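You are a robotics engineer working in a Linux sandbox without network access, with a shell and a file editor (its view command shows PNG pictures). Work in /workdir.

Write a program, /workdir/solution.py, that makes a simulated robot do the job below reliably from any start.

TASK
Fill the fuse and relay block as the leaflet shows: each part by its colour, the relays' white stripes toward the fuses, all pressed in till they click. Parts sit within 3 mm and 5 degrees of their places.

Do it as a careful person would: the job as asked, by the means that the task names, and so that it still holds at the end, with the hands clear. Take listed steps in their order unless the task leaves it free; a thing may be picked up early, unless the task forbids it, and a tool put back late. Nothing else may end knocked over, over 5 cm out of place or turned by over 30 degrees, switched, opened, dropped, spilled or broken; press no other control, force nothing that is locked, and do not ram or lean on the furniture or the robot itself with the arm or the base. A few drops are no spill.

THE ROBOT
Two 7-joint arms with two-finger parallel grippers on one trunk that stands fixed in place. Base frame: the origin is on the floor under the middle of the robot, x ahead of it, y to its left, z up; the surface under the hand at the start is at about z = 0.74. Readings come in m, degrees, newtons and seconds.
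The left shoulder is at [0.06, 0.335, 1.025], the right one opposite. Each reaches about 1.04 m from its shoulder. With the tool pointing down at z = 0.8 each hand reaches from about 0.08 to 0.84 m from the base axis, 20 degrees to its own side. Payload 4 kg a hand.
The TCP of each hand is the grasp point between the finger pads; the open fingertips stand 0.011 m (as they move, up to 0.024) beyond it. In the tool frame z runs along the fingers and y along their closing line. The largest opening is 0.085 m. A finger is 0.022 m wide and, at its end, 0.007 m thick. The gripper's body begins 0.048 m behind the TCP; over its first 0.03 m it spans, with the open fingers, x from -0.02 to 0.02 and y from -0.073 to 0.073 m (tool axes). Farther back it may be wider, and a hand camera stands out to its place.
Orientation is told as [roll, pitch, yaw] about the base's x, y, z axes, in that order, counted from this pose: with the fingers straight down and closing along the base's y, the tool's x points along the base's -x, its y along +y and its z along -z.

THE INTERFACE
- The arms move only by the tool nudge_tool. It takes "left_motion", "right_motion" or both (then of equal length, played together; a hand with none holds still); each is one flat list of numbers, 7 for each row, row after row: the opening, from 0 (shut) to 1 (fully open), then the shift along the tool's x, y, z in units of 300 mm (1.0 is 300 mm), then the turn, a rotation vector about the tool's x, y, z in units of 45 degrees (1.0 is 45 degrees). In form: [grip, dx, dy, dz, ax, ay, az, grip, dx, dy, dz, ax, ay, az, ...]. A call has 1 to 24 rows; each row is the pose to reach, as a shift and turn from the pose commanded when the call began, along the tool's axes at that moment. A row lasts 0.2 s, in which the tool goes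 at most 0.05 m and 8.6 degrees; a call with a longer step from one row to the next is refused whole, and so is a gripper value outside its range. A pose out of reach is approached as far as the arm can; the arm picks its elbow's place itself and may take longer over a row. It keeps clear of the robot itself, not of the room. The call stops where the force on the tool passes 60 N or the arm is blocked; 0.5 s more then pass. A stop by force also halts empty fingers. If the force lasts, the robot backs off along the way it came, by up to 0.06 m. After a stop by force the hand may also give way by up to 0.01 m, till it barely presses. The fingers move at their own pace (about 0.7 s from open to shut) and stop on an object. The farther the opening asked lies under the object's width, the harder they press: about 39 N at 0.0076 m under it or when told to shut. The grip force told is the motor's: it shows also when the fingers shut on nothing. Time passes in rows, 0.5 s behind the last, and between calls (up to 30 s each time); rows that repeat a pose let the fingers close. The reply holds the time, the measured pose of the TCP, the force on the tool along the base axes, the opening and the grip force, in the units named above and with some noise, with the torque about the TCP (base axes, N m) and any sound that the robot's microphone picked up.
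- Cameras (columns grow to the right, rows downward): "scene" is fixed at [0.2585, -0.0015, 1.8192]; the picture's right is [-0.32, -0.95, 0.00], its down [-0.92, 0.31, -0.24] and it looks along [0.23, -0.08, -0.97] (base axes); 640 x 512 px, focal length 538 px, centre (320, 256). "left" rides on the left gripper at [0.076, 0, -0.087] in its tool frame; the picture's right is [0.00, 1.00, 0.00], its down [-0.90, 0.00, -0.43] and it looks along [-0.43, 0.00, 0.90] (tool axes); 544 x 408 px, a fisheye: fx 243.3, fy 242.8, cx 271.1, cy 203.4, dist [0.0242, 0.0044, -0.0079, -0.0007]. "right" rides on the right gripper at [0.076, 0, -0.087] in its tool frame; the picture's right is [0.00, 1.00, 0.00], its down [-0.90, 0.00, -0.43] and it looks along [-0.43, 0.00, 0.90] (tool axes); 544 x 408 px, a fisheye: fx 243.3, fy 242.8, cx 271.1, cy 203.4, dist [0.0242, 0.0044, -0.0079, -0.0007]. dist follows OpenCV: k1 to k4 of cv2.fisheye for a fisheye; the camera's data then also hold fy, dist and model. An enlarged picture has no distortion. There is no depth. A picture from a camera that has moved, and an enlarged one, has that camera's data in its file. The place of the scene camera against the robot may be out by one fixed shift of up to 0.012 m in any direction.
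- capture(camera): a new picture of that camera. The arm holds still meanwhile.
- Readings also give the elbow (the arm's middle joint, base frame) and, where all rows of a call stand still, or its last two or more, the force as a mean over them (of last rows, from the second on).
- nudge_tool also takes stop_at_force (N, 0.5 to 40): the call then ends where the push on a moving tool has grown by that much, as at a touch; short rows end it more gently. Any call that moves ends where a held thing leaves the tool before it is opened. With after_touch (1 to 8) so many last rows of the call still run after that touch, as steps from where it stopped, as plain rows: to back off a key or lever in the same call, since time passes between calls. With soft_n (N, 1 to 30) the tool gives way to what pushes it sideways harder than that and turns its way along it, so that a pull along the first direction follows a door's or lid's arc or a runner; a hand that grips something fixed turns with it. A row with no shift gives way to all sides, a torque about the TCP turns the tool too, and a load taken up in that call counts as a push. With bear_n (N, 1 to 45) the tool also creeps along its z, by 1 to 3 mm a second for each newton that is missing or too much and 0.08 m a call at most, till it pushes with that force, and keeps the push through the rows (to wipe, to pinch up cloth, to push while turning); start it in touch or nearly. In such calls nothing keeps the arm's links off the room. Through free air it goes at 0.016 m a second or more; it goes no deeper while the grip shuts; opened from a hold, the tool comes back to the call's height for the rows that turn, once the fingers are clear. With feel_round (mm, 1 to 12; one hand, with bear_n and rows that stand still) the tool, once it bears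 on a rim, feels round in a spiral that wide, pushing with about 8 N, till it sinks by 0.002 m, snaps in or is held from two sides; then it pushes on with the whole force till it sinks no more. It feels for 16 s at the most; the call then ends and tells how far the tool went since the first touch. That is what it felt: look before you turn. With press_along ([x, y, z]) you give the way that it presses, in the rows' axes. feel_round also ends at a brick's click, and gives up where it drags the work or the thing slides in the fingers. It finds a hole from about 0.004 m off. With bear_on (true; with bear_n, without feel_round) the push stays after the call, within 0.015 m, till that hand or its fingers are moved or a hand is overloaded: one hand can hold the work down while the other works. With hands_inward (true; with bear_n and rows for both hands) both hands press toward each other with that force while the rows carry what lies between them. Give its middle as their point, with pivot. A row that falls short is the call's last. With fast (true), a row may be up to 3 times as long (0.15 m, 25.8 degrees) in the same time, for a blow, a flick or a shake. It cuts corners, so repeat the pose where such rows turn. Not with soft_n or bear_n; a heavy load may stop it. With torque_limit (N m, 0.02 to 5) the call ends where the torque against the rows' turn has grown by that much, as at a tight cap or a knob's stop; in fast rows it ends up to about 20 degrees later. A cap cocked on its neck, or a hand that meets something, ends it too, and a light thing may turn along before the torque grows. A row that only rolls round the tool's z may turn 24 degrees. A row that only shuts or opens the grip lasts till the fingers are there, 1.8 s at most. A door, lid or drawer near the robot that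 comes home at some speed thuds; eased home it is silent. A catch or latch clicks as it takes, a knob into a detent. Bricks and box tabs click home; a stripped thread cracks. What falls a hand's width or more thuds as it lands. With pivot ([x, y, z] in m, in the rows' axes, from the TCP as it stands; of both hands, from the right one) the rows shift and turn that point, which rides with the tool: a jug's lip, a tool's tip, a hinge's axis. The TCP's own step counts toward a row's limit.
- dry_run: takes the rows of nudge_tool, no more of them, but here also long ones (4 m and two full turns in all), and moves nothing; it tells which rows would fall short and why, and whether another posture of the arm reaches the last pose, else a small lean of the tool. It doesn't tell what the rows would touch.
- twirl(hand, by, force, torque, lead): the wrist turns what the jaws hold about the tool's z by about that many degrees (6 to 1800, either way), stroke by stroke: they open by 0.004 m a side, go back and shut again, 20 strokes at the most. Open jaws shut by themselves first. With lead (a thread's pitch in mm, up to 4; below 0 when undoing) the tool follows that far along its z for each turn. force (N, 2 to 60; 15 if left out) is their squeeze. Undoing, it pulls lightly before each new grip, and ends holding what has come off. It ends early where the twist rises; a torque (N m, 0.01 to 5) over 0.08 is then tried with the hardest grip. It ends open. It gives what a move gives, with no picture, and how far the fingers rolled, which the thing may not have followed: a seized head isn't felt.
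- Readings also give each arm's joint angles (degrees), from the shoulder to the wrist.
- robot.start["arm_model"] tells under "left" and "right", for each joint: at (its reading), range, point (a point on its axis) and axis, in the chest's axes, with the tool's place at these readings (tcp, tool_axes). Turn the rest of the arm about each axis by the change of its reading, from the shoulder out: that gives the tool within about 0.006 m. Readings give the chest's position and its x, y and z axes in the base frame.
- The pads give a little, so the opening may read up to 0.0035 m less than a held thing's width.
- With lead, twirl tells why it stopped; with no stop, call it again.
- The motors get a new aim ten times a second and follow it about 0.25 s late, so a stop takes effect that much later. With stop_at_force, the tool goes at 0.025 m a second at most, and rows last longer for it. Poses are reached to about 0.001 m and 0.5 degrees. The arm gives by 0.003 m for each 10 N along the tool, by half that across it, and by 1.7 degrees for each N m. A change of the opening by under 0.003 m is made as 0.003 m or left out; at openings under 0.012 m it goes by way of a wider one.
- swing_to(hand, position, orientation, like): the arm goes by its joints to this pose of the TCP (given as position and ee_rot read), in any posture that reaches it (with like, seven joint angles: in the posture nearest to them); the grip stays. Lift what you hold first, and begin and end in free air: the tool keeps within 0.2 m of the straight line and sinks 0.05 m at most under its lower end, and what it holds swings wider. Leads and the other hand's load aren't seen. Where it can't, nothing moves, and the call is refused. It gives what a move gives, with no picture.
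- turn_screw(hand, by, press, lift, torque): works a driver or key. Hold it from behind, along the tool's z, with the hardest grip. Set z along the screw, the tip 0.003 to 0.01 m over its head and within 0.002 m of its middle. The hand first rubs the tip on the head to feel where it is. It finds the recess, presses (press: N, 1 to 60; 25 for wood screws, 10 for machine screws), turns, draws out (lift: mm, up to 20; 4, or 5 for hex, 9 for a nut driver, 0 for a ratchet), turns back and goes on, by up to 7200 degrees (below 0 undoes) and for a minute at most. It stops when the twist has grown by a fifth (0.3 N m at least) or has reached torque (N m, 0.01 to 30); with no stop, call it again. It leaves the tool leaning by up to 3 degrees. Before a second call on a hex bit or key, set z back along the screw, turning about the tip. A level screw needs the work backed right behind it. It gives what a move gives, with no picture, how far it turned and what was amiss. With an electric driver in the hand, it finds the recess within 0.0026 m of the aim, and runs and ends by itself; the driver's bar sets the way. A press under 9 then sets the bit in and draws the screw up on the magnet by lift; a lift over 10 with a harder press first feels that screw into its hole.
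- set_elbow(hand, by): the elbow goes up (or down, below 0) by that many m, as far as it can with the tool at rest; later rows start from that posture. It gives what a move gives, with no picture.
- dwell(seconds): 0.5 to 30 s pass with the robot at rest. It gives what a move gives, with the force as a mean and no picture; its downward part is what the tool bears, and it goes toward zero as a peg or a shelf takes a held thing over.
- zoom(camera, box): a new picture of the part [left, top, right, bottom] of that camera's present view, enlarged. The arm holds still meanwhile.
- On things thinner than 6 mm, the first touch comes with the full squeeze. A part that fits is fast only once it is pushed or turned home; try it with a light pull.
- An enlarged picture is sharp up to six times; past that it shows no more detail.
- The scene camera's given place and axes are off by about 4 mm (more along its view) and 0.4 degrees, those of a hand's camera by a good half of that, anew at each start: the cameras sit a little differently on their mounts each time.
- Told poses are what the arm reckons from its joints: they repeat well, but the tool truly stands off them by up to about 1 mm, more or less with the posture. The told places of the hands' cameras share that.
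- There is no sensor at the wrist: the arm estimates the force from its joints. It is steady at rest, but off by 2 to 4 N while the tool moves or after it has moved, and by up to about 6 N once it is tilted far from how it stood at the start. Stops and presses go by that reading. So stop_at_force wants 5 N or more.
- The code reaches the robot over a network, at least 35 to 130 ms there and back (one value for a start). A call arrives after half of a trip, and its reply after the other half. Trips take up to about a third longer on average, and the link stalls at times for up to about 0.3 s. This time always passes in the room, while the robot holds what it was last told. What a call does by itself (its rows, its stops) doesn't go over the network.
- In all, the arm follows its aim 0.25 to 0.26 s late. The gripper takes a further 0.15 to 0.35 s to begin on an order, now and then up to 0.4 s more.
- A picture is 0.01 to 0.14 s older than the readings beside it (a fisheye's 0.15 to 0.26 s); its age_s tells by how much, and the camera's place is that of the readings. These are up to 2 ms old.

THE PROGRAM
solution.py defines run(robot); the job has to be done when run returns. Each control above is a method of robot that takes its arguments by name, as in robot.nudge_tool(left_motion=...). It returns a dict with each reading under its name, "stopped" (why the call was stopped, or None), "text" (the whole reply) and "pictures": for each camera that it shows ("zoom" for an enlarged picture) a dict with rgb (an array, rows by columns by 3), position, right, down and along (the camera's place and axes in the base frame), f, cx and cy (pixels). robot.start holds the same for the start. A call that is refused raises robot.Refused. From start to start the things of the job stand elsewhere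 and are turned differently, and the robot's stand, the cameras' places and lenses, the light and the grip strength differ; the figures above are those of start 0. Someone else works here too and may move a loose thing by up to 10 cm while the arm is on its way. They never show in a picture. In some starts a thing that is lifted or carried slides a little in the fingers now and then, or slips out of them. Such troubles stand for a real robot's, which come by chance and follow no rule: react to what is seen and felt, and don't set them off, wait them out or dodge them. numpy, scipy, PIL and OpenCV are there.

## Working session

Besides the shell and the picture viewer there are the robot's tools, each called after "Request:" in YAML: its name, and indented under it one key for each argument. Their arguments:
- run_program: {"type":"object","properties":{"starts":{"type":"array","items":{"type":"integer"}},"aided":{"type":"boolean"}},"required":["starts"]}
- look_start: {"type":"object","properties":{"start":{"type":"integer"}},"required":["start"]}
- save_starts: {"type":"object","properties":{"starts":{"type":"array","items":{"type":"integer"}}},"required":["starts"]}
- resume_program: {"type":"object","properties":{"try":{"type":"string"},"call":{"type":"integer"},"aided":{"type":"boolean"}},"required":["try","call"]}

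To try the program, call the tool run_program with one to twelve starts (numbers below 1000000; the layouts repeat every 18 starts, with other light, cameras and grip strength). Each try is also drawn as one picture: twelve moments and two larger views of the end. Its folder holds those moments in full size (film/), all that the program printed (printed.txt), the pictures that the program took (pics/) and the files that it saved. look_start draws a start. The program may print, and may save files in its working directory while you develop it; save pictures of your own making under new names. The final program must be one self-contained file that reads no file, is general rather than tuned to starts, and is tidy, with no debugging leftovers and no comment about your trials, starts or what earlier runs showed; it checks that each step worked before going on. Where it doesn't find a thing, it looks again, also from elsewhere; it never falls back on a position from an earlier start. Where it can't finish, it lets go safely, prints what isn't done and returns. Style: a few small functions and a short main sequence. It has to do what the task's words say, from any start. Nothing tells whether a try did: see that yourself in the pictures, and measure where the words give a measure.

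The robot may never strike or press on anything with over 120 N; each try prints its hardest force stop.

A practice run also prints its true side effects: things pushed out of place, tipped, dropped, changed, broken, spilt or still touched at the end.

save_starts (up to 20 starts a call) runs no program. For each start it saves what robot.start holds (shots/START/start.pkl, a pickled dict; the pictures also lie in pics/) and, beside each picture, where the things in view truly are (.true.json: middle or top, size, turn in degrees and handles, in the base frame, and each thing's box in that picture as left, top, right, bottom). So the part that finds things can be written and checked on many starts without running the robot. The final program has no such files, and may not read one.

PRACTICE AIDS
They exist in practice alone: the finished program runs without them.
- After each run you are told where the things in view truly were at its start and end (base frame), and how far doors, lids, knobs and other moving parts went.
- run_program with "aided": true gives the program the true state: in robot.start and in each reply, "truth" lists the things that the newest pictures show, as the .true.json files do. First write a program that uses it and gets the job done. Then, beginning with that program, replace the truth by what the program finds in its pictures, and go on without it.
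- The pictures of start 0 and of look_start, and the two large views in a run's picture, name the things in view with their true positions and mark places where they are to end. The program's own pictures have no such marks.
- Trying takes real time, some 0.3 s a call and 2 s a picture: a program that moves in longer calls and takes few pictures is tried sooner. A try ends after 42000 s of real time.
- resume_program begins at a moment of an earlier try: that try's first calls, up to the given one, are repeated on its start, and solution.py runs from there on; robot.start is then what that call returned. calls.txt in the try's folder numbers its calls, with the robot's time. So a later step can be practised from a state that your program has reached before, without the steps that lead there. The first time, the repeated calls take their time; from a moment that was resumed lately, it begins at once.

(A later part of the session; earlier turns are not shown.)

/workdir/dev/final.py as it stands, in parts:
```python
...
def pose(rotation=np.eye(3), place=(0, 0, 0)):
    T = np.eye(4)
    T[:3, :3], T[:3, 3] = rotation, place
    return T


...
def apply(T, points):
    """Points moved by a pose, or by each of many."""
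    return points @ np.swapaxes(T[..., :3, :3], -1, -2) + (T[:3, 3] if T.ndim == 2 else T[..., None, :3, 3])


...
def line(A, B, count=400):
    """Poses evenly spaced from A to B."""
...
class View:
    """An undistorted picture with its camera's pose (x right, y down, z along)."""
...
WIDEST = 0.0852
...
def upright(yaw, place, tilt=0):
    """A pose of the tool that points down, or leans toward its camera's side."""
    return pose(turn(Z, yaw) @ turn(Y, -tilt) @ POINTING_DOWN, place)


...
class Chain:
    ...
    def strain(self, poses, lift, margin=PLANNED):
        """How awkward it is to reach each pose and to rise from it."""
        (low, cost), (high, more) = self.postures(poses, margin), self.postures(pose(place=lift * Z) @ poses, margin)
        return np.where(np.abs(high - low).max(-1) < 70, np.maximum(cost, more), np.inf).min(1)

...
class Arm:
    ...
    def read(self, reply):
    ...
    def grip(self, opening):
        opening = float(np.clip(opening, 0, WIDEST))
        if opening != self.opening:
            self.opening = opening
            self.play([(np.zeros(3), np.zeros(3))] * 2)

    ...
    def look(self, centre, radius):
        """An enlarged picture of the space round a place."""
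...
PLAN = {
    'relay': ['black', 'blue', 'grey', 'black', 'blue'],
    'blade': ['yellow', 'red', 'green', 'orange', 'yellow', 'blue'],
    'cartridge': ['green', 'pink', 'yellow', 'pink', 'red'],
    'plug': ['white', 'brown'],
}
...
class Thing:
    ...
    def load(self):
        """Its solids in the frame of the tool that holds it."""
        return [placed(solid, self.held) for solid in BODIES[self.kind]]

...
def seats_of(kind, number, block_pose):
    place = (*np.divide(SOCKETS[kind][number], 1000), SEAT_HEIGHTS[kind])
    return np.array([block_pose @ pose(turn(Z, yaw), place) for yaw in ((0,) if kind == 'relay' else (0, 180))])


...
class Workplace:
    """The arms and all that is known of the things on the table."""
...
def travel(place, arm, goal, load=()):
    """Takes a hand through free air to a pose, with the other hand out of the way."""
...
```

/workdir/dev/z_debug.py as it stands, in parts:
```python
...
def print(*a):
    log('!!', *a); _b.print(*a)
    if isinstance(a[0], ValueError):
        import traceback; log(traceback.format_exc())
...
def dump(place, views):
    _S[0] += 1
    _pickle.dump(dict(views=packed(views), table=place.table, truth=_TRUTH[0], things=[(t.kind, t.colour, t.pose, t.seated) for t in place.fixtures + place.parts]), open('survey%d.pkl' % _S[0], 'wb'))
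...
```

View /tmp/lastpics.png

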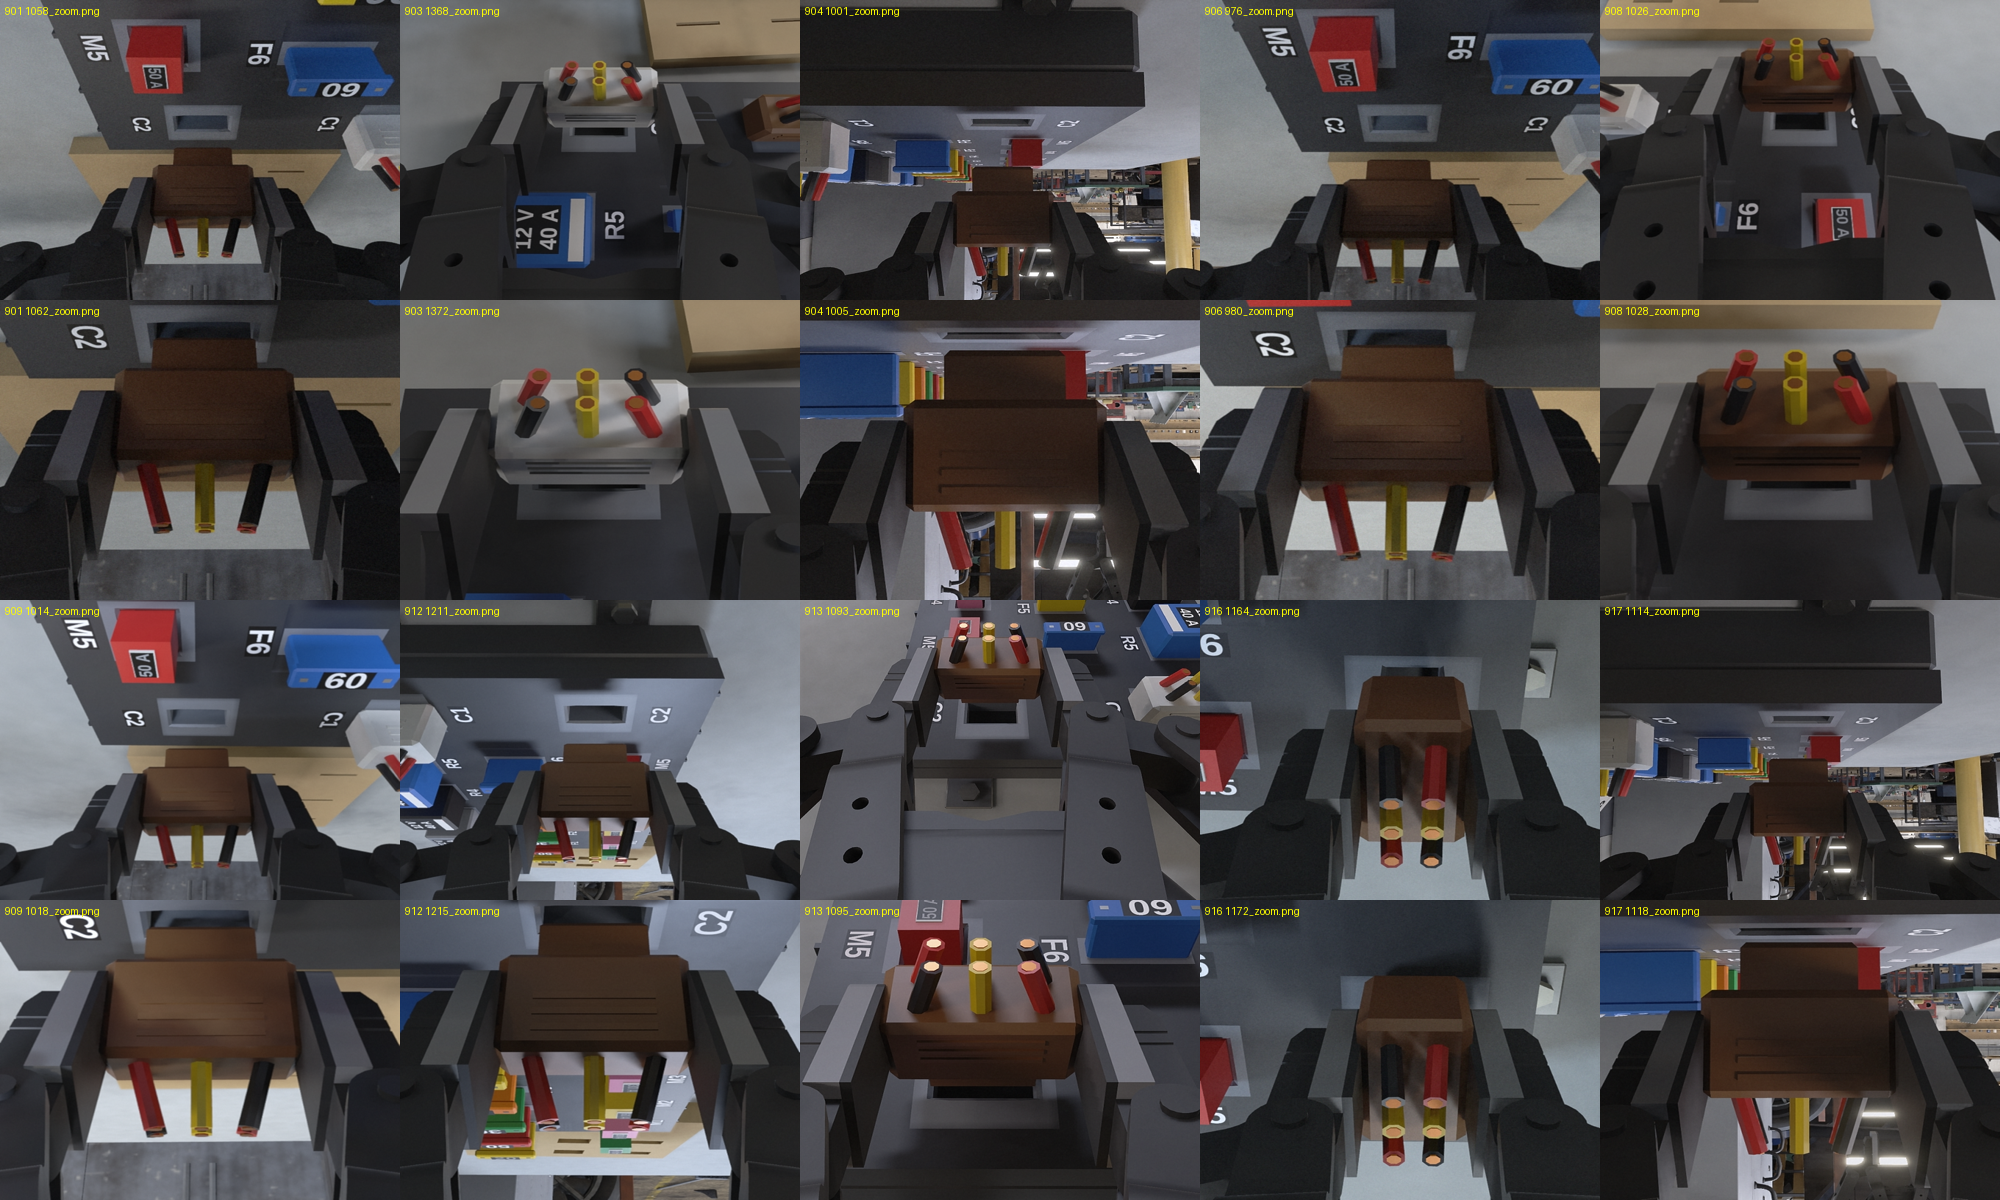

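```bash
cd /workdir; cat dev/y_check.py; cat dev/build.sh; sed -n 386,540p solution.py; sed -n 1246,1395p solution.py
```

```text
_run = run
def run(robot):
    global Workplace
    W, kept = Workplace, []
    def Workplace(r):
        kept.append(W(r)); return kept[0]
    _run(robot)
    place = kept[0]; seen = {}
    view = View(robot.start['pictures']['scene'])
    for y in (0.08, 0, -0.08, -0.15):
        px = view.project(apply(place.block.pose, np.array([[x, y + dy, 0] for x in (-0.08, 0.08) for dy in (-0.03, 0.03)])))
        t = robot.zoom(camera='scene', box=[int(v) for v in (*px.min(0), *px.max(0))]).get('truth') or []
        for x in (t['things'] if isinstance(t, dict) else t):
            seen[x['name'], tuple(x.get('centre', ()))] = x
    with open('end.txt', 'w') as f:
        print('block', place.block.pose.round(4).tolist(), file=f)
        for x in seen.values():
            print(x['name'], x.get('centre'), x.get('yaw'), x.get('tilt'), x.get('foot_top_z'), file=f)
cd /workdir/dev; cat a_geom.py b_view.py c_arm.py d_models.py e_find.py f_plan.py g_work.py z_debug.py $1 > ../solution.py; python -c "import ast;ast.parse(open('../solution.py').read())"


class Arm:
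    """One arm with its gripper and camera."""

    def __init__(self, robot, name):
        self.robot, self.name = robot, name
        start = robot.start
        self.chain = Chain(start['arm_model'][name], pose(np.array(start['chest axes']).T, start['chest position']))
        self.side, self.lens = self.chain.side, start['pictures'][name]
        self.gains, self.mount, self.white = balance(self.lens['rgb']), np.eye(4), None
        self.opening, self.clicks = WIDEST, 0
        self.read(start)
        self.camera = inverse(self.pose) @ View(self.lens).pose
        self.home = upright(-90 * self.side, (0.45, 0.5 * self.side, 1.0))

    def read(self, reply):
        def reading(what):
            return np.array(reply[f'{self.name}_{what}'])
        self.pose = pose(Rotation.from_euler('xyz', reading('ee_rot'), degrees=True).as_matrix() @ POINTING_DOWN,
                         reading('position'))
        self.angles, self.force, self.width = reading('joint angles'), reading('contact_force'), reading('grip_width')
        self.clicks += any(sound in str(reply.get('heard')) for sound in ('snap', 'click'))
        return reply.get('stopped')

    def holds(self):
        return self.opening == 0 and self.width > 0.003

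    def contorted(self):
        return min(self.angles[1], self.angles[5]) < 0

    def at(self, T, reach=0.004, angle=3):
        shift, twist = gap(self.pose, T)
        return np.linalg.norm(shift) < reach and np.linalg.norm(twist) < angle

    def play(self, steps, **options):
        """Runs rows given as (shift, turn) in the base axes; gives the reason if it was stopped."""
        R = self.pose[:3, :3]
        rows = [[self.opening / WIDEST, *(shift @ R / 0.3), *(twist @ R / 45)] for shift, twist in steps]
        return self.read(self.robot.nudge_tool(**{f'{self.name}_motion': np.ravel(rows).tolist()}, **options))

    def follow(self, path, pace=0.04, **options):
        """Goes along a dense path of poses, easing out at the end; gives the reason if it was stopped."""
        turns = Rotation.from_matrix(path[1:, :3, :3] @ path[:-1, :3, :3].transpose(0, 2, 1)).magnitude()
        lengths = np.maximum(np.linalg.norm(np.diff(path[:, :3, 3], axis=0), axis=1) / pace, np.degrees(turns) / 7)
        run = np.append(0, np.cumsum(lengths + 1e-9))
        count = int(run[-1]) + 1
        marks = np.append(np.arange(1, count), [count - 0.3, count, count]) / count * run[-1]
        rows = path[np.searchsorted(run, marks - 1e-12).clip(0, len(path) - 1)]
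        for batch in np.array_split(rows, (len(rows) + 21) // 22):
            steps = [gap(self.pose, T) for T in batch]
            if np.linalg.norm(steps[0][0]) > 0.049 or np.linalg.norm(steps[0][1]) > 8.5:
                return 'fell behind'
            stopped = self.play(steps, **options)
            if stopped:
                return stopped

    def move(self, goal, **options):
        return self.follow(line(self.pose, goal), **options)

    def settle(self, goal):
        """A short, careful move that is repeated until it is exact."""
        for _ in range(3):
            if self.at(goal, 0.06, 25) and not self.at(goal, 0.0004, 0.35) and self.move(goal, pace=0.005, stop_at_force=15):
                raise Trouble('the hand met something')
        if not self.at(goal, 0.002, 2):
            raise Trouble('the hand is not where it should be')

    def rise(self, height, pace=0.015):
        return self.move(shifted(self.pose, height * Z), pace=pace)

    def route(self, start, goal, via):
        """A path on which the hand turns the way that its joints allow: straight through `via`, or as the joints go."""
        share = np.linspace(0, 1, 1000)
        path = self.chain.forward(self.angles + share[:, None] * (self.chain.posture(goal) - self.angles))[1]
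        shift, twist = (np.outer(1 - share, a) + np.outer(share, b) for a, b in zip(gap(path[0], start), gap(path[-1], goal)))
        path[:, :3, :3] = Rotation.from_rotvec(twist, degrees=True).as_matrix() @ path[:, :3, :3]
        path[:, :3, 3] += shift
        if via is not None:
            places = np.array([start[:3, 3], *via, goal[:3, 3]])
            run = np.append(0, np.cumsum(np.linalg.norm(np.diff(places, axis=0), axis=1) + 1e-6))
            path[:, :3, 3] = np.column_stack([np.interp(share * run[-1], run, column) for column in places.T])
        path[:, 2, 3] = path[:, 2, 3].clip(min(start[2, 3], goal[2, 3]))
        return path

    def swing(self, goal):
        tilt = Rotation.from_matrix(goal[:3, :3] @ POINTING_DOWN).as_euler('xyz', degrees=True)
        return self.read(self.robot.swing_to(hand=self.name, position=goal[:3, 3].tolist(), orientation=tilt.tolist(),
                                             like=self.chain.posture(goal).tolist()))

    def grip(self, opening):
        opening = float(np.clip(opening, 0, WIDEST))
        if opening != self.opening:
            self.opening = opening
            self.play([(np.zeros(3), np.zeros(3))] * 2)

    def bear(self, newtons, shifts, **options):
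        """Presses straight down with a force, while going through these sideways shifts."""
        steps = [(shift, np.zeros(3)) for shift in shifts]
        return self.play(steps, bear_n=newtons, press_along=(-self.pose[2, :3]).tolist(), **options)

    def push(self, newtons, calm):
        """Presses straight down with a force. The arm bends outward under load, so it is drawn back to match.

        `calm` is the force that was read before the touch."""
        outward = unit((self.pose[:3, 3] - self.chain.shoulder) * [1, 1, 0])
        shift = 0.0004 * (self.force - calm) * [1, 1, 0] - 0.00022 * (newtons - self.force[2]) * outward
        return self.bear(newtons, np.outer([0.3, 0.6, 0.85, 1, 1, 1], shift))

    def ease(self, calm):
        """Takes the push off, so that the hand does not jump when it comes free."""
        if self.force[2] > calm[2] + 5:
            self.push(float(np.clip(calm[2] + 3, 3, 8)), calm)

    def look(self, centre, radius):
        """An enlarged picture of the space round a place."""
        local = apply(inverse(self.pose @ self.camera), centre + radius * np.vstack([np.eye(3), -np.eye(3)]))
        aside = np.hypot(local[:, 0], local[:, 1]) + 1e-9
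        angle = np.arctan2(aside, local[:, 2])
        bent = angle * np.polyval(np.append(self.lens['dist'][::-1], 1), angle ** 2)
        pixels = local[:, :2] * (self.lens['f'] * bent / aside)[:, None] + [self.lens['cx'], self.lens['cy']]
        size = self.lens['rgb'].shape[1::-1]
        low, high = np.clip(pixels.min(0), 0, np.subtract(size, 30)), np.clip(pixels.max(0), 30, size)
        reply = self.robot.zoom(camera=self.name, box=[int(v) for v in (*low, *high + 0.99)])
        view = View(reply['pictures']['zoom'], self.gains)
        view.adjust(self.mount, self.white)
        view.blockers = [placed(solid, self.pose) for solid in hand_solids(self.width)[:7]]
        return view


# ---------------------------------------------------------------- the things (sizes in mm)

def around(centre, half):
    return centre - half, centre + half


TABLE, TRAY_TOP, BLOCK_TOP = 0.74, 0.758, 0.785
RELAY_PINS = [(8.4, 0, False), (-7.5, 0, True), (0, 8.4, True), (0, -8.4, True)]
SHAPES = {
    'relay': Shape([box(14, 14, 13.5, cut=1.5),
                    box((-12.2, -7.5), 11.8, (13.5, 13.8), 'white'), box((-4.4, 12.2), 8.8, (13.5, 13.8), 'label'),
                    *[box(around(x, 3.2 if lengthwise else 0.4), around(y, 0.4 if lengthwise else 3.2), (-24.5, -13.5),
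                          'brass', 1.2, 'xz-' if lengthwise else 'yz-') for x, y, lengthwise in RELAY_PINS]]),
    'blade': Shape([box(13.5, 3.75, (-11, 8), cut=0.8), box(14.6, 4.65, (7, 11), cut=0.8),
                    box(7, 3.5, (11, 11.3), 'label'),
                    *[box(around(x, 4), 0.4, (-23, -11), 'steel', 1.3, 'xz-') for x in (-8, 8)]]),
    'cartridge': Shape([box(7.52, 9.02, 14.52, cut=1.3, cuts='xz- yz-'), box(3.1, 6, (14.52, 15.1), 'label')]),
    'plug': Shape([box(18, 10, 13, cut=2), box(11, 6.1, (-25, -13), cut=1.3, cuts='xz- yz-'),
                   *[box(around(x, 1.8), 6, (13, 28), 'wires') for x in (-9.3, 0, 9.3)]]),
}
SOCKETS = {
    'relay': [(56, 92 - 46 * k) for k in range(5)],
    'blade': [(0, 95 - 38 * k) for k in range(6)],
    'cartridge': [(-54, 92 - 46 * k) for k in range(5)],
    'plug': [(40, -143), (-40, -143)],


class Workplace:
    """The arms and all that is known of the things on the table."""

    def __init__(self, robot):
        self.arms = [Arm(robot, 'left'), Arm(robot, 'right')]
        self.block = Thing('block', 'black')
        self.fixtures = [self.block, Thing('tray', 'tan'), Thing('tray', 'tan'), Thing('leaflet', 'white')]
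        self.parts = [Thing(kind, colour) for kind in PLAN for colour in PLAN[kind]]
        self.table, self.surveys, self.in_doubt = None, 0, True
        self.mishaps = Trouble, robot.Refused, ValueError

    def empty(self, kind):
        """The numbers of a kind's sockets that are not yet filled."""
        filled = [part.socket for part in self.parts if part.seated and part.kind == kind]
        return [number for number in range(len(PLAN[kind])) if number not in filled]

    def loose(self):
        return [part for part in self.parts if not part.seated]

    def known(self, but=None):
        return [thing for thing in self.fixtures + self.parts if thing.pose is not None and thing is not but]

    def planner(self, part, number):
        return Planner(part, seats_of(part.kind, number, self.block.pose), self.arms, self.known(part), self.table)


def hug(path, solids, obstacles):
    """The path at the least height that clears the obstacles, so that a part that slips has little way to fall."""
    heights, probes = path[:, 2, 3].min() + np.arange(0, 0.15, 0.005), path[::9]
    raised = np.tile(probes, (len(heights), 1, 1, 1))
    raised[..., 2, 3] = heights[:, None]
    tight = clearance(solids, raised.reshape(-1, 4, 4), obstacles, 0.02).reshape(len(heights), -1) < ROOM + 0.001
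    needed = np.where(tight, heights[:, None] + 0.005, heights[0]).max(0)
    needed[[0, -1]] = np.maximum(needed[[0, -1]], path[[0, -1], 2, 3])
    tracks = apply(path, np.array([(0, 0, 0), (0, 0.07, -0.04), (0.1, 0, -0.12)]))[..., :2]
    run = np.append(0, np.cumsum(np.linalg.norm(np.diff(tracks, axis=0), axis=2).max(1)))
    path = path.copy()
    path[:, 2, 3] = (needed - (np.abs(run[:, None] - run[::9]) - 0.02).clip(0)).max(1)
    return path


def safe_path(place, arm, goal, load):
    """A path that rises, crosses over everything and comes down on the goal. A load is kept low where it can be."""
    obstacles, hand = solids_of(place.known())[1:], hand_solids(max(arm.width, arm.opening)) + list(load)
    strays = [LOOSE_LAYER] + [solid for thing in place.known() if thing.kind == 'tray' for solid in thing.solids(0.016)]
    found, low = [], [TABLE] if load and not arm.contorted() else []
    for height in low + [CRUISE, CRUISE + 0.07]:
        ends = [shifted(T, max(0, height - T[2, 3]) * Z) for T in (arm.pose, goal)]
        inward = [np.minimum(T[:3, 3], [0.56, 1, 2]) for T in ends]
        for via in ([], inward, None, [(0.48, 0.2 * arm.side, height + 0.03)]):
            across = arm.route(*ends, via)
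            if height < CRUISE:
                across = hug(across, hand, obstacles + strays)
            probes = across[::27]
            room = clearance(hand, probes, obstacles, 0.02) if obstacles else np.ones(1)
            strained = (np.isinf(arm.chain.postures(probes, PLANNED)[1].min(1)) | (clearance(hand, probes, [TRUNK]) < 0))[2:].mean()
            path = np.concatenate([line(arm.pose, across[0]), across, line(across[-1], goal)])
            if room.min() > ROOM and not strained:
                return path
            tight = room.min() < min(0.005, room[0], room[-1]) - 0.001
            found.append((tight, height < CRUISE, strained, -room.min(), path))
    tight, *_, path = min(found, key=lambda way: way[:4])
    if tight:
        raise Trouble('no free way')
    return path


def travel(place, arm, goal, load=()):
    """Takes a hand through free air to a pose, with the other hand out of the way."""
    for other in place.arms:
        if other is not arm and not other.at(other.home, 0.05, 180) and goal is not arm.home:
            travel(place, other, other.home)
    if not arm.chain.reaches(goal):
        raise Trouble('out of reach')
    for attempt in range(4):
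        if arm.at(goal) or load and not arm.holds():
            return
        if arm.contorted():
            arm.follow(safe_path(place, arm, arm.home, load))
            arm.swing(arm.home)
        elif attempt == 2 and arm.pose[2, 3] > CRUISE - 0.01:
            arm.swing(shifted(goal, max(0, CRUISE + 0.06 - goal[2, 3]) * Z))
        near = arm.at(goal, 0.03, 12)
        stopped = arm.follow(line(arm.pose, goal) if near else safe_path(place, arm, goal, load), 0.02 if near or load else 0.04)
        if 'force' in str(stopped):
            raise Trouble('the hand met something on its way')
    if not arm.at(goal):
        raise Trouble('the arm does not get there')


def tour(place, arm):
    """Pictures of the table from stations on an arm's side, which lie a little elsewhere each time."""
    views = []
    arm.grip(max(arm.opening, 0.015))
    for x, y in STATIONS + np.array([(0, 0), (-0.04, 0.03), (-0.02, -0.04)][place.surveys % 3]):
        station = upright(-90 * arm.side, (x, y * arm.side, 1.0))
        if np.isfinite(arm.chain.strain(station[None], 0)[0]):
            travel(place, arm, station)
            arm.grip(WIDEST)
            views += [arm.look(np.array([ahead, (y + 0.05) * arm.side, TABLE]), 0.13) for ahead in (0.4, 0.6, 0.8)]
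    return views


def circle_block(place, arm):
    """Pictures of the block with the hand turned well to either side."""
    views, middle = [], apply(place.block.pose, np.array([0, -0.024, 0]))
    for yaw, back, aside in ((-170, 0.03, 0.08), (-20, 0.1, 0.02)):
        wanted = upright(yaw * arm.side, middle + [-back, aside * arm.side, 0.16])
        nearer = line(wanted, upright(yaw * arm.side, (0.45, 0.25 * arm.side, wanted[2, 3])), 20)
        travel(place, arm, nearer[(arm.chain.strain(nearer, 0) + np.linspace(0, 4, 20)).argmin()])
        views += [arm.look(middle + y * Y, 0.11) for y in (-0.07, 0.07)]
    return views


def find_block(place, seen):
    """Finds the table and the block in each arm's views, and sets both cameras right by the block."""
    block = Thing('block', 'black')
    place.table = find_table(seen[0] + seen[1])
    if not find_fixture(block, seen[0] + seen[1], place.table, []):
        raise Trouble('the block is not found')
    place.block.pose = block.pose
    find_fixture(place.fixtures[-1], seen[0] + seen[1], place.table, [block])
    poses = []
    for arm, own in zip(place.arms[::-1], seen[::-1]):
        own += circle_block(place, arm)
        poses.append(calibrate(arm, own, block))
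    place.block.pose = line(*poses, 3)[1]


def survey(place):
    """Looks the whole table over and finds all that is not yet in its seat."""
    seen = [tour(place, arm) for arm in place.arms]
    place.surveys += 1
    if not any(part.seated for part in place.parts):
        find_block(place, seen)
    views, loose = seen[0] + seen[1], place.loose()
    for number, fixture in enumerate(place.fixtures[1:], 1):
        find_fixture(fixture, views, place.table, [thing for thing in place.fixtures[:number] if thing.pose is not None])
    hints = [(part, part.pose[:3, 3]) for part in loose if part.pose is not None]
    hints += [(part, other.top() + 0.01 * Z) for part in loose for other in place.parts
              if part.pose is None and other.seated and other.colour != part.colour]
    for part in loose:
        part.pose = None
    find_parts(loose, views, place.table, place.known(), hints)
    place.in_doubt = False


def confirm(place, part, views):
```

Request:
save_starts:
  starts: [901,903,904,906,908,909,912,913,916,917]

```text
shots/901: start.pkl, pics/000_scene.true.json, pics/000_right.true.json, pics/000_left.true.json
shots/903: start.pkl, pics/000_scene.true.json, pics/000_right.true.json, pics/000_left.true.json
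shots/904: start.pkl, pics/000_scene.true.json, pics/000_right.true.json, pics/000_left.true.json
shots/906: start.pkl, pics/000_scene.true.json, pics/000_right.true.json, pics/000_left.true.json
shots/908: start.pkl, pics/000_scene.true.json, pics/000_right.true.json, pics/000_left.true.json
shots/909: start.pkl, pics/000_scene.true.json, pics/000_right.true.json, pics/000_left.true.json
shots/912: start.pkl, pics/000_scene.true.json, pics/000_right.true.json, pics/000_left.true.json
shots/913: start.pkl, pics/000_scene.true.json, pics/000_right.true.json, pics/000_left.true.json
shots/916: start.pkl, pics/000_scene.true.json, pics/000_right.true.json, pics/000_left.true.json
shots/917: start.pkl, pics/000_scene.true.json, pics/000_right.true.json, pics/000_left.true.json
```

```bash
cd /workdir; sed -n 1125,1131p solution.py; sed -n 200,310p solution.py; sed -n 700,727p solution.py; cat dev/ld.py; grep -n "fixed2" dev/*.py | head -5
```

```text
def seats_of(kind, number, block_pose):
    place = (*np.divide(SOCKETS[kind][number], 1000), SEAT_HEIGHTS[kind])
    return np.array([block_pose @ pose(turn(Z, yaw), place) for yaw in ((0,) if kind == 'relay' else (0, 180))])



    def project(self, points):
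        local = (points - self.eye) @ self.pose[:3, :3]
        return self.centre + self.f * local[..., :2] / np.maximum(local[..., 2:], 1e-3)

    def scale(self, points):
        """Pixels for a metre at these points."""
        return self.f / np.maximum((points - self.eye) @ self.pose[:3, 2], 1e-3)

    def shows(self, points, border=3):
        pixels = self.project(points)
        inside = ((pixels > border) & (pixels < self.size - 1 - border)).all(-1)
        inside[inside] = ~hidden(self.blockers, points[inside], self.eye)
        return inside

    def sample(self, pixels):
        flat = pixels.reshape(len(pixels), -1, 2).astype(np.float32)
        values = cv2.remap(self.image, flat, None, cv2.INTER_LINEAR, borderMode=cv2.BORDER_REPLICATE)
        return values.reshape(*pixels.shape[:-1], 3) * np.float32(1e-4) - self.white

    def tones(self, points):
        return self.sample(self.project(points))

    def colours(self, points):
        """Red over green, blue over green and brightness at these points, as logarithms against the table's."""
        red, green, blue = np.moveaxis(self.tones(points), -1, 0)
        return np.stack([red - green, blue - green, np.maximum(np.maximum(red, green), blue)], -1)


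def find_edges(view, points, tangents, reach):
    """Searches across model edges for steps in colour.

    Gives the way across each edge, the step's distance along it (m) and how clear it is (0 to 1)."""
    pixels, scale = view.project(points), view.scale(points)
    along = unit(view.project(points + 1e-4 * tangents) - pixels + 1e-9)
    across = along[:, ::-1] * [-1, 1]
    half = int(2.5 * reach * np.median(scale)) + 4
    steps = np.arange(-half, half + 1)
    grid = (pixels[:, None, None] + steps[:, None, None] * across[:, None, None]
            + np.array([-3, -1.5, 0, 1.5, 3])[:, None] * along[:, None, None])
    profile = view.sample(grid).mean(2)
    slope = np.linalg.norm(profile[:, 2:] - profile[:, :-2], axis=2)
    before, peak, after = slope[:, :-2], slope[:, 1:-1], slope[:, 2:]
    place = (steps[2:-2] + 0.5 * (after - before) / np.maximum(2 * peak - before - after, 1e-6)) / scale[:, None]
    clear = np.where((peak >= before) & (peak > after), peak ** 2 / (peak ** 2 + 0.07 ** 2), 0)
    best = (clear * np.exp(-0.5 * (place / reach) ** 2)).argmax(1)[:, None]
    offset, clear = (np.take_along_axis(a, best, 1)[:, 0] for a in (place, clear))
    ways = across @ view.pose[:3, :2].T
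    ways -= ((across * (pixels - view.centre)).sum(1) / view.f)[:, None] * view.pose[:3, 2]
    return ways, np.where(clear > 0, offset, 0), clear


def pulls(shape, T, view, reach):
    """Weighted equations for the small motion (see `lever`) that takes a shape onto its edges in one picture."""
    points, outline, ways, offset, clear = match(shape, T, view, reach)
    weight = np.sqrt(clear * np.where(outline, 1, 0.5) / (1 + (offset / reach / 0.6) ** 2)) / (0.0001 + reach / 2)
    return np.hstack([ways, np.cross(points, ways)]) * weight[:, None], offset * weight


def lever(T):
    """Turns a small shift (m) and turn (degrees) in a frame's axes into a motion about the base's origin."""
    R = np.radians(T[:3, :3])
    return np.block([[T[:3, :3], np.cross(T[:3, 3], R.T).T], [np.zeros((3, 3)), R]])


def motion(step):
    return pose(Rotation.from_rotvec(step[3:6], degrees=True).as_matrix(), step[:3])


def solve(equations, slack, drift):
    """The least-squares step, for unknowns that have drifted from their first values and are held to them by `slack`."""
    rows, sides = zip(*equations, (np.diag(1 / np.array(slack)), -np.array(drift) / slack))
    return np.linalg.lstsq(np.vstack(rows) * slack, np.concatenate(sides), rcond=None)[0] * slack


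def fit(shape, T, views, reaches, slack=(0.01,) * 3 + (20,) * 3, axes=np.eye(3)):
    """Moves a shape onto its edges in the pictures. `slack` is how far it may go along and about `axes` (m, degrees)."""
    drift = np.zeros(6 + 3 * len(views))
    slack = np.append(slack, np.full(3 * len(views), 0.0002 if len(views) > 1 else 1e-6))
    for reach in reaches:
        frame, equations = pose(axes, T[:3, 3]), []
        for view, own in zip(views, np.eye(len(views))):
            rows, sides = pulls(shape, T, view, reach)
            equations.append((np.hstack([rows @ lever(frame), np.kron(own, rows[:, :3])]), sides))
        step = solve(equations, slack, drift)
        drift[:6] += step[:6]
        T = frame @ motion(step) @ inverse(frame) @ T
    return T


def match(shape, T, view, reach):
    index, outline = shape.seen_from(apply(inverse(T), view.eye))
    shown = view.shows(apply(T, shape.points[index]))
    points = apply(T, shape.points[index[shown]])
    if not len(points):
        return points, np.zeros(0, bool), points, np.zeros(0), np.zeros(0)
    return points, outline[shown], *find_edges(view, points, shape.tangents[index[shown]] @ T[:3, :3].T, reach)


def agreement(shape, T, views, reach=0.0004, creases=0.0):
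    """The share of the shape's visible outline that lies on edges in the pictures; inner edges count by `creases`."""
    _, outline, _, offset, clear = (np.concatenate(column) for column in zip(*(match(shape, T, view, reach) for view in views)))
    weights = np.where(outline, 1, creases)
    return weights @ (clear * np.exp(-0.5 * (offset / reach) ** 2)) / max(weights.sum(), 20)


# ---------------------------------------------------------------- the arms

POINTING_DOWN = np.diag([-1.0, 1.0, -1.0])
WIDEST = 0.0852
PLANNED, NEEDED = 7, 4  # degrees to spare in each joint
    return free


class Thing:
    def __init__(self, kind, colour, T=None):
        self.kind, self.colour, self.pose = kind, colour, T
        self.seated, self.socket, self.held = False, None, None
        self.tries, self.misses = 0, []  # where it lies now: tries to take it, and the tool's axes in those that failed
        self.detours = []  # grasps with which it did not get to where it was to go

    def __str__(self):
        return f'{self.colour} {self.kind}'

    def solids(self, grown=0.0):
        return [placed((planes + [0, 0, 0, grown], paint), self.pose) for planes, paint in BODIES[self.kind]]

    def top(self):
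        """The place over its middle that is level with its body's highest point."""
        return self.pose[:3, 3] + Z * (BODIES[self.kind][0][0][1::2, 3] @ np.abs(self.pose[2, :3]))

    def load(self):
        """Its solids in the frame of the tool that holds it."""
        return [placed(solid, self.held) for solid in BODIES[self.kind]]

    def left_at(self, T):
        self.pose, self.held, self.misses, self.tries = T, None, [], 0


import sys,time,pickle,glob
src=''.join(open(f).read() for f in 'a_geom.py b_view.py c_arm.py d_models.py e_find.py f_plan.py g_work.py'.split())
def log(*a): pass
heard=keep=dump=log
exec(src)
np.set_printoptions(precision=3,suppress=True,linewidth=200)
def unpack(d):
    v=View.__new__(View); rgb=cv2.imdecode(d['rgb'],1)
    v.image=(1e4*np.log(rgb.astype('f4')+25)).astype(np.uint16); v.size=np.array(rgb.shape[1::-1]); v.pose=d['pose']; v.eye=v.pose[:3,3]
    v.f,v.centre,v.white,v.blockers=d['f'],d['centre'],d['white'],d['blockers']; return v
def load(run,s,n):
    d=pickle.load(open(f'/workdir/runs/{run:03d}_start{s}/survey{n}.pkl','rb')); th=[]
    for k,c,T,seated in d['things']:
        th.append(Thing(k,c,T)); th[-1].seated=seated
    return [unpack(v) for v in d['views']],d['table'],th
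def crop(v,p,r=0.05,n=250):
    c=v.project(p); s=v.scale(p)*r*2/n; im=np.clip(np.exp(v.image*1e-4)-25,0,255).astype('uint8')
    return cv2.warpAffine(im,np.array([[s,0,c[0]-s*n/2],[0,s,c[1]-s*n/2]]),(n,n),flags=cv2.WARP_INVERSE_MAP|cv2.INTER_CUBIC)
dev/t1.py:11:pickle.dump(out,open('fixed2.pkl','wb'))
dev/t10.py:2:F=pickle.load(open('fixed2.pkl','rb')); ims=[]
dev/t11.py:2:F=pickle.load(open('fixed2.pkl','rb')); ims=[]
dev/t12.py:3:F=pickle.load(open('fixed2.pkl','rb'))
dev/t14.py:3:st=survey_of(0)[1]; F=pickle.load(open('fixed2.pkl','rb'))
```

```bash
cd /workdir/dev; python - <<'E'
exec(open('ld.py').read())
F=pickle.load(open('fixed2.pkl','rb'))
import json
out={}
for s in (901,903,904,906,908,909,912,913,916,917):
    T=F[s%18][0][0].pose
    t=float(open(f'../runs/030_start{s}/calls.txt').read().strip().split('\n')[-1].split()[1])
    out[s]=dict(time=t,block=T.tolist()); print(s,t,T[:3,3],np.degrees(np.arctan2(T[1,0],T[0,0])).round(1))
json.dump(out,open('ends.json','w'))
E
cat > y_plugs.py <<'E'


# throwaway checker: looks at the block after a finished try (resume_program only)
def run(robot):
    import json, pickle
    ends = json.load(open('/workdir/dev/ends.json'))
    s = min(ends, key=lambda k: abs(ends[k]['time'] - robot.start['time']))
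    first = pickle.load(open(f'/workdir/shots/{s}/start.pkl', 'rb'))
    seen = {}
    class Proxy:
        start = {**first, **{k: v for k, v in robot.start.items() if k not in ('pictures', 'arm_model')}}
        def __getattr__(self, name):
            return getattr(robot, name)
        def zoom(self, **k):
            reply = robot.zoom(**k)
            t = reply.get('truth') or []
            for x in (t['things'] if isinstance(t, dict) else t):
                seen[x['name'], tuple(x.get('centre', ()))] = x
            return reply
    place = Workplace(Proxy())
    place.block.pose = np.array(ends[s]['block'])
    for kind in PLAN:
        for n, part in enumerate(p for p in place.parts if p.kind == kind):
            part.pose, part.seated = seats_of(kind, n, place.block.pose)[0], True
    arm, views = place.arms[1], []
    arm.grip(WIDEST)
    middle = apply(place.block.pose, np.array([0, -0.143, 0]))
    for yaw, back, aside, up in ((-90, 0.02, 0.06, 0.11), (-160, 0.0, 0.04, 0.11), (-30, 0.08, 0.03, 0.11)):
        wanted = upright(yaw * arm.side, middle + [-back, aside * arm.side, up])
        nearer = line(wanted, upright(yaw * arm.side, (0.45, 0.25 * arm.side, wanted[2, 3])), 20)
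        travel(place, arm, nearer[(arm.chain.strain(nearer, 0) + np.linspace(0, 4, 20)).argmin()])
        views += [arm.look(middle, 0.085), arm.look(middle + 0.1 * Y, 0.11)]
    view = View(first['pictures']['scene'])
    travel(place, arm, upright(90, (0.5, place.block.pose[1, 3] - 0.08, 1.0)))
    for y in (0.08, 0, -0.08):
        views.append(arm.look(apply(place.block.pose, y * Y), 0.09))
    pickle.dump([v.__dict__ for v in views], open('views.pkl', 'wb'))
    with open('end.txt', 'w') as f:
        for x in seen.values():
            print(x['name'], x.get('centre'), x.get('yaw'), x.get('tilt'), x.get('foot_top_z'), file=f)
    print('checked', s, len(seen))
E
cat final.py y_plugs.py > ../solution.py
```

```text
Traceback (most recent call last):
  File "<stdin>", line 6, in <module>
AttributeError: 'tuple' object has no attribute 'pose'
```

Request:
resume_program:
  try: "030_start916"
  call: 1122
  aided: true

```text
start 916: the program crashed; ended at 2025 s after 0 calls; force stops 0; side effects: none; picture: runs/032_start916/film.png
truly, at the start (base frame, m): black cube relay middle [0.564, 0.391, 0.754], turned 17.0 degrees; blue cube relay middle [0.598, 0.331, 0.766], turned -102.0 degrees; grey cube relay middle [0.531, 0.288, 0.766], turned -102.0 degrees; black cube relay middle [0.844, 0.242, 0.754], turned 82.0 degrees; blue cube relay middle [0.699, 0.136, 0.754], turned -39.0 degrees; yellow blade fuse middle [0.585, -0.265, 0.763], turned -90.0 degrees; red blade fuse middle [0.711, -0.202, 0.744], turned 111.0 degrees; green blade fuse middle [0.696, -0.067, 0.744], turned -177.0 degrees; orange blade fuse middle [0.694, -0.394, 0.744], turned -31.0 degrees; yellow blade fuse middle [0.717, -0.308, 0.744], turned 61.0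 degrees; blue blade fuse middle [0.603, -0.144, 0.744], turned 0.0 degrees; green cartridge fuse middle [0.483, -0.309, 0.747], turned 102.0 degrees; pink cartridge fuse middle [0.536, 0.187, 0.758], turned 123.0 degrees; yellow cartridge fuse middle [0.403, 0.231, 0.749], turned 163.0 degrees; pink cartridge fuse middle [0.556, -0.196, 0.765], turned -74.0 degrees; red cartridge fuse middle [0.546, -0.244, 0.765], turned -39.0 degrees
truly, at the end (base frame, m): black cube relay middle [0.641, -0.002, 0.793], turned -90.0 degrees; blue cube relay middle [0.641, 0.09, 0.793], turned -90.0 degrees; grey cube relay middle [0.641, 0.044, 0.793], turned -90.0 degrees; black cube relay middle [0.641, 0.136, 0.793], turned -89.0 degrees; blue cube relay middle [0.641, -0.048, 0.793], turned -90.0 degrees; yellow blade fuse middle [0.585, -0.013, 0.79], turned -90.0 degrees; red blade fuse middle [0.585, 0.101, 0.79], turned -90.0 degrees; green blade fuse middle [0.585, 0.063, 0.79], turned -90.0 degrees; orange blade fuse middle [0.585, 0.025, 0.79], turned -90.0 degrees; yellow blade fuse middle [0.585, 0.139, 0.79], turned -90.0 degrees; blue blade fuse middle [0.585, -0.051, 0.79], turned -90.0 degrees; green cartridge fuse middle [0.531, 0.136, 0.789], turned 90.0 degrees; pink cartridge fuse middle [0.531, -0.002, 0.789], turned -91.0 degrees; yellow cartridge fuse middle [0.531, 0.044, 0.789], turned 90.0 degrees; pink cartridge fuse middle [0.531, 0.09, 0.789], turned 90.0 degrees; red cartridge fuse middle [0.531, -0.048, 0.789], turned 90.0 degrees
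Traceback (most recent call last):
  File "solution.py", line 1678, in run
    ends = json.load(open('/workdir/dev/ends.json'))
                     ~~~~^^^^^^^^^^^^^^^^^^^^^^^^^^
FileNotFoundError: [Errno 2] No such file or directory: '/workdir/dev/ends.json'
```

```bash
cd /workdir/dev; cat t1.py; python - <<'E'
exec(open('ld.py').read())
F=pickle.load(open('fixed2.pkl','rb'))
print(type(F), F[16][0][0])
import json
out={}
for s in (901,903,904,906,908,909,912,913,916,917):
    T=[x for x in F[s%18][0][0] if isinstance(x,np.ndarray)][0]
    t=float(open(f'../runs/030_start{s}/calls.txt').read().strip().split('\n')[-1].split()[1])
    out[s]=dict(time=t,block=T.tolist()); print(s,t,T[:3,3],np.degrees(np.arctan2(T[1,0],T[0,0])).round(1))
json.dump(out,open('ends.json','w'))
E
```

```text
exec(open('measure.py').read())
import time
out={}
for k in range(18):
    vs,_=survey(k); things=[]; print(k,end=' '); t0=time.time(); table=find_table(vs)
    for kind,colour in (('block','black'),('tray','tan'),('tray','tan'),('leaflet','white')):
        t=Thing(kind,colour); a=find_fixture(t,vs,table,things); things.append(t)
        print(a*1,end=" ")
    print([round(-outside(table,np.array(p)),2) for p in ((.3,0,0),(.4,.55,0),(.4,-.55,0),(.9,.55,0),(.9,-.55,0))],round(time.time()-t0,1)) if 0 else print([round(-outside(table,np.array(p)),2) for p in ((.3,0,0),(.4,.55,0),(.4,-.55,0),(.8,.55,0),(.8,-.55,0))])
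    out[k]=[(t.kind,t.colour,t.pose) for t in things],table
pickle.dump(out,open('fixed2.pkl','wb'))
<class 'dict'> ('block', 'black', array([[ 1.   , -0.   ,  0.   ,  0.585],
       [ 0.   ,  1.   , -0.   ,  0.044],
       [-0.   ,  0.   ,  1.   ,  0.785],
       [ 0.   ,  0.   ,  0.   ,  1.   ]]))
901 1801.4 [0.585 0.144 0.785] -0.1
903 2291.3 [0.585 0.094 0.785] -0.0
904 1756.1 [0.635 0.044 0.785] 0.0
906 1657.9 [ 0.585 -0.056  0.785] 0.0
908 1702.2 [ 0.585 -0.056  0.785] -0.0
909 1763.4 [0.635 0.044 0.785] 0.0
912 2077.9 [0.585 0.044 0.785] 0.0
913 1844.9 [ 0.585 -0.056  0.785] -0.0
916 2025.2 [0.585 0.044 0.785] 0.0
917 1830.4 [0.585 0.094 0.785] -0.0
```

Request:
resume_program:
  try: "030_start916"
  call: 1122
  aided: true

```text
start 916: the program ran to its end; ended at 2041 s after 13 calls; force stops 0; side effects: none; picture: runs/033_start916/film.png
truly, at the start (base frame, m): black cube relay middle [0.564, 0.391, 0.754], turned 17.0 degrees; blue cube relay middle [0.598, 0.331, 0.766], turned -102.0 degrees; grey cube relay middle [0.531, 0.288, 0.766], turned -102.0 degrees; black cube relay middle [0.844, 0.242, 0.754], turned 82.0 degrees; blue cube relay middle [0.699, 0.136, 0.754], turned -39.0 degrees; yellow blade fuse middle [0.585, -0.265, 0.763], turned -90.0 degrees; red blade fuse middle [0.711, -0.202, 0.744], turned 111.0 degrees; green blade fuse middle [0.696, -0.067, 0.744], turned -177.0 degrees; orange blade fuse middle [0.694, -0.394, 0.744], turned -31.0 degrees; yellow blade fuse middle [0.717, -0.308, 0.744], turned 61.0 degrees; blue blade fuse middle [0.603, -0.144, 0.744], turned 0.0 degrees; green cartridge fuse middle [0.483, -0.309, 0.747], turned 102.0 degrees; pink cartridge fuse middle [0.536,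 0.187, 0.758], turned 123.0 degrees; yellow cartridge fuse middle [0.403, 0.231, 0.749], turned 163.0 degrees; pink cartridge fuse middle [0.556, -0.196, 0.765], turned -74.0 degrees; red cartridge fuse middle [0.546, -0.244, 0.765], turned -39.0 degrees
truly, at the end (base frame, m): black cube relay middle [0.641, -0.002, 0.793], turned -90.0 degrees; blue cube relay middle [0.641, 0.09, 0.793], turned -90.0 degrees; grey cube relay middle [0.641, 0.044, 0.793], turned -90.0 degrees; black cube relay middle [0.641, 0.136, 0.793], turned -89.0 degrees; blue cube relay middle [0.641, -0.048, 0.793], turned -90.0 degrees; yellow blade fuse middle [0.585, -0.013, 0.79], turned -90.0 degrees; red blade fuse middle [0.585, 0.101, 0.79], turned -90.0 degrees; green blade fuse middle [0.585, 0.063, 0.79], turned -90.0 degrees; orange blade fuse middle [0.585, 0.025, 0.79], turned -90.0 degrees; yellow blade fuse middle [0.585, 0.139, 0.79], turned -90.0 degrees; blue blade fuse middle [0.585, -0.051, 0.79], turned -90.0 degrees; green cartridge fuse middle [0.531, 0.136, 0.789], turned 90.0 degrees; pink cartridge fuse middle [0.531, -0.002, 0.789], turned -91.0 degrees; yellow cartridge fuse middle [0.531, 0.044, 0.789], turned 90.0 degrees; pink cartridge fuse middle [0.531, 0.09, 0.789], turned 90.0 degrees; red cartridge fuse middle [0.531, -0.048, 0.789], turned 90.0 degrees
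checked 916 17
```

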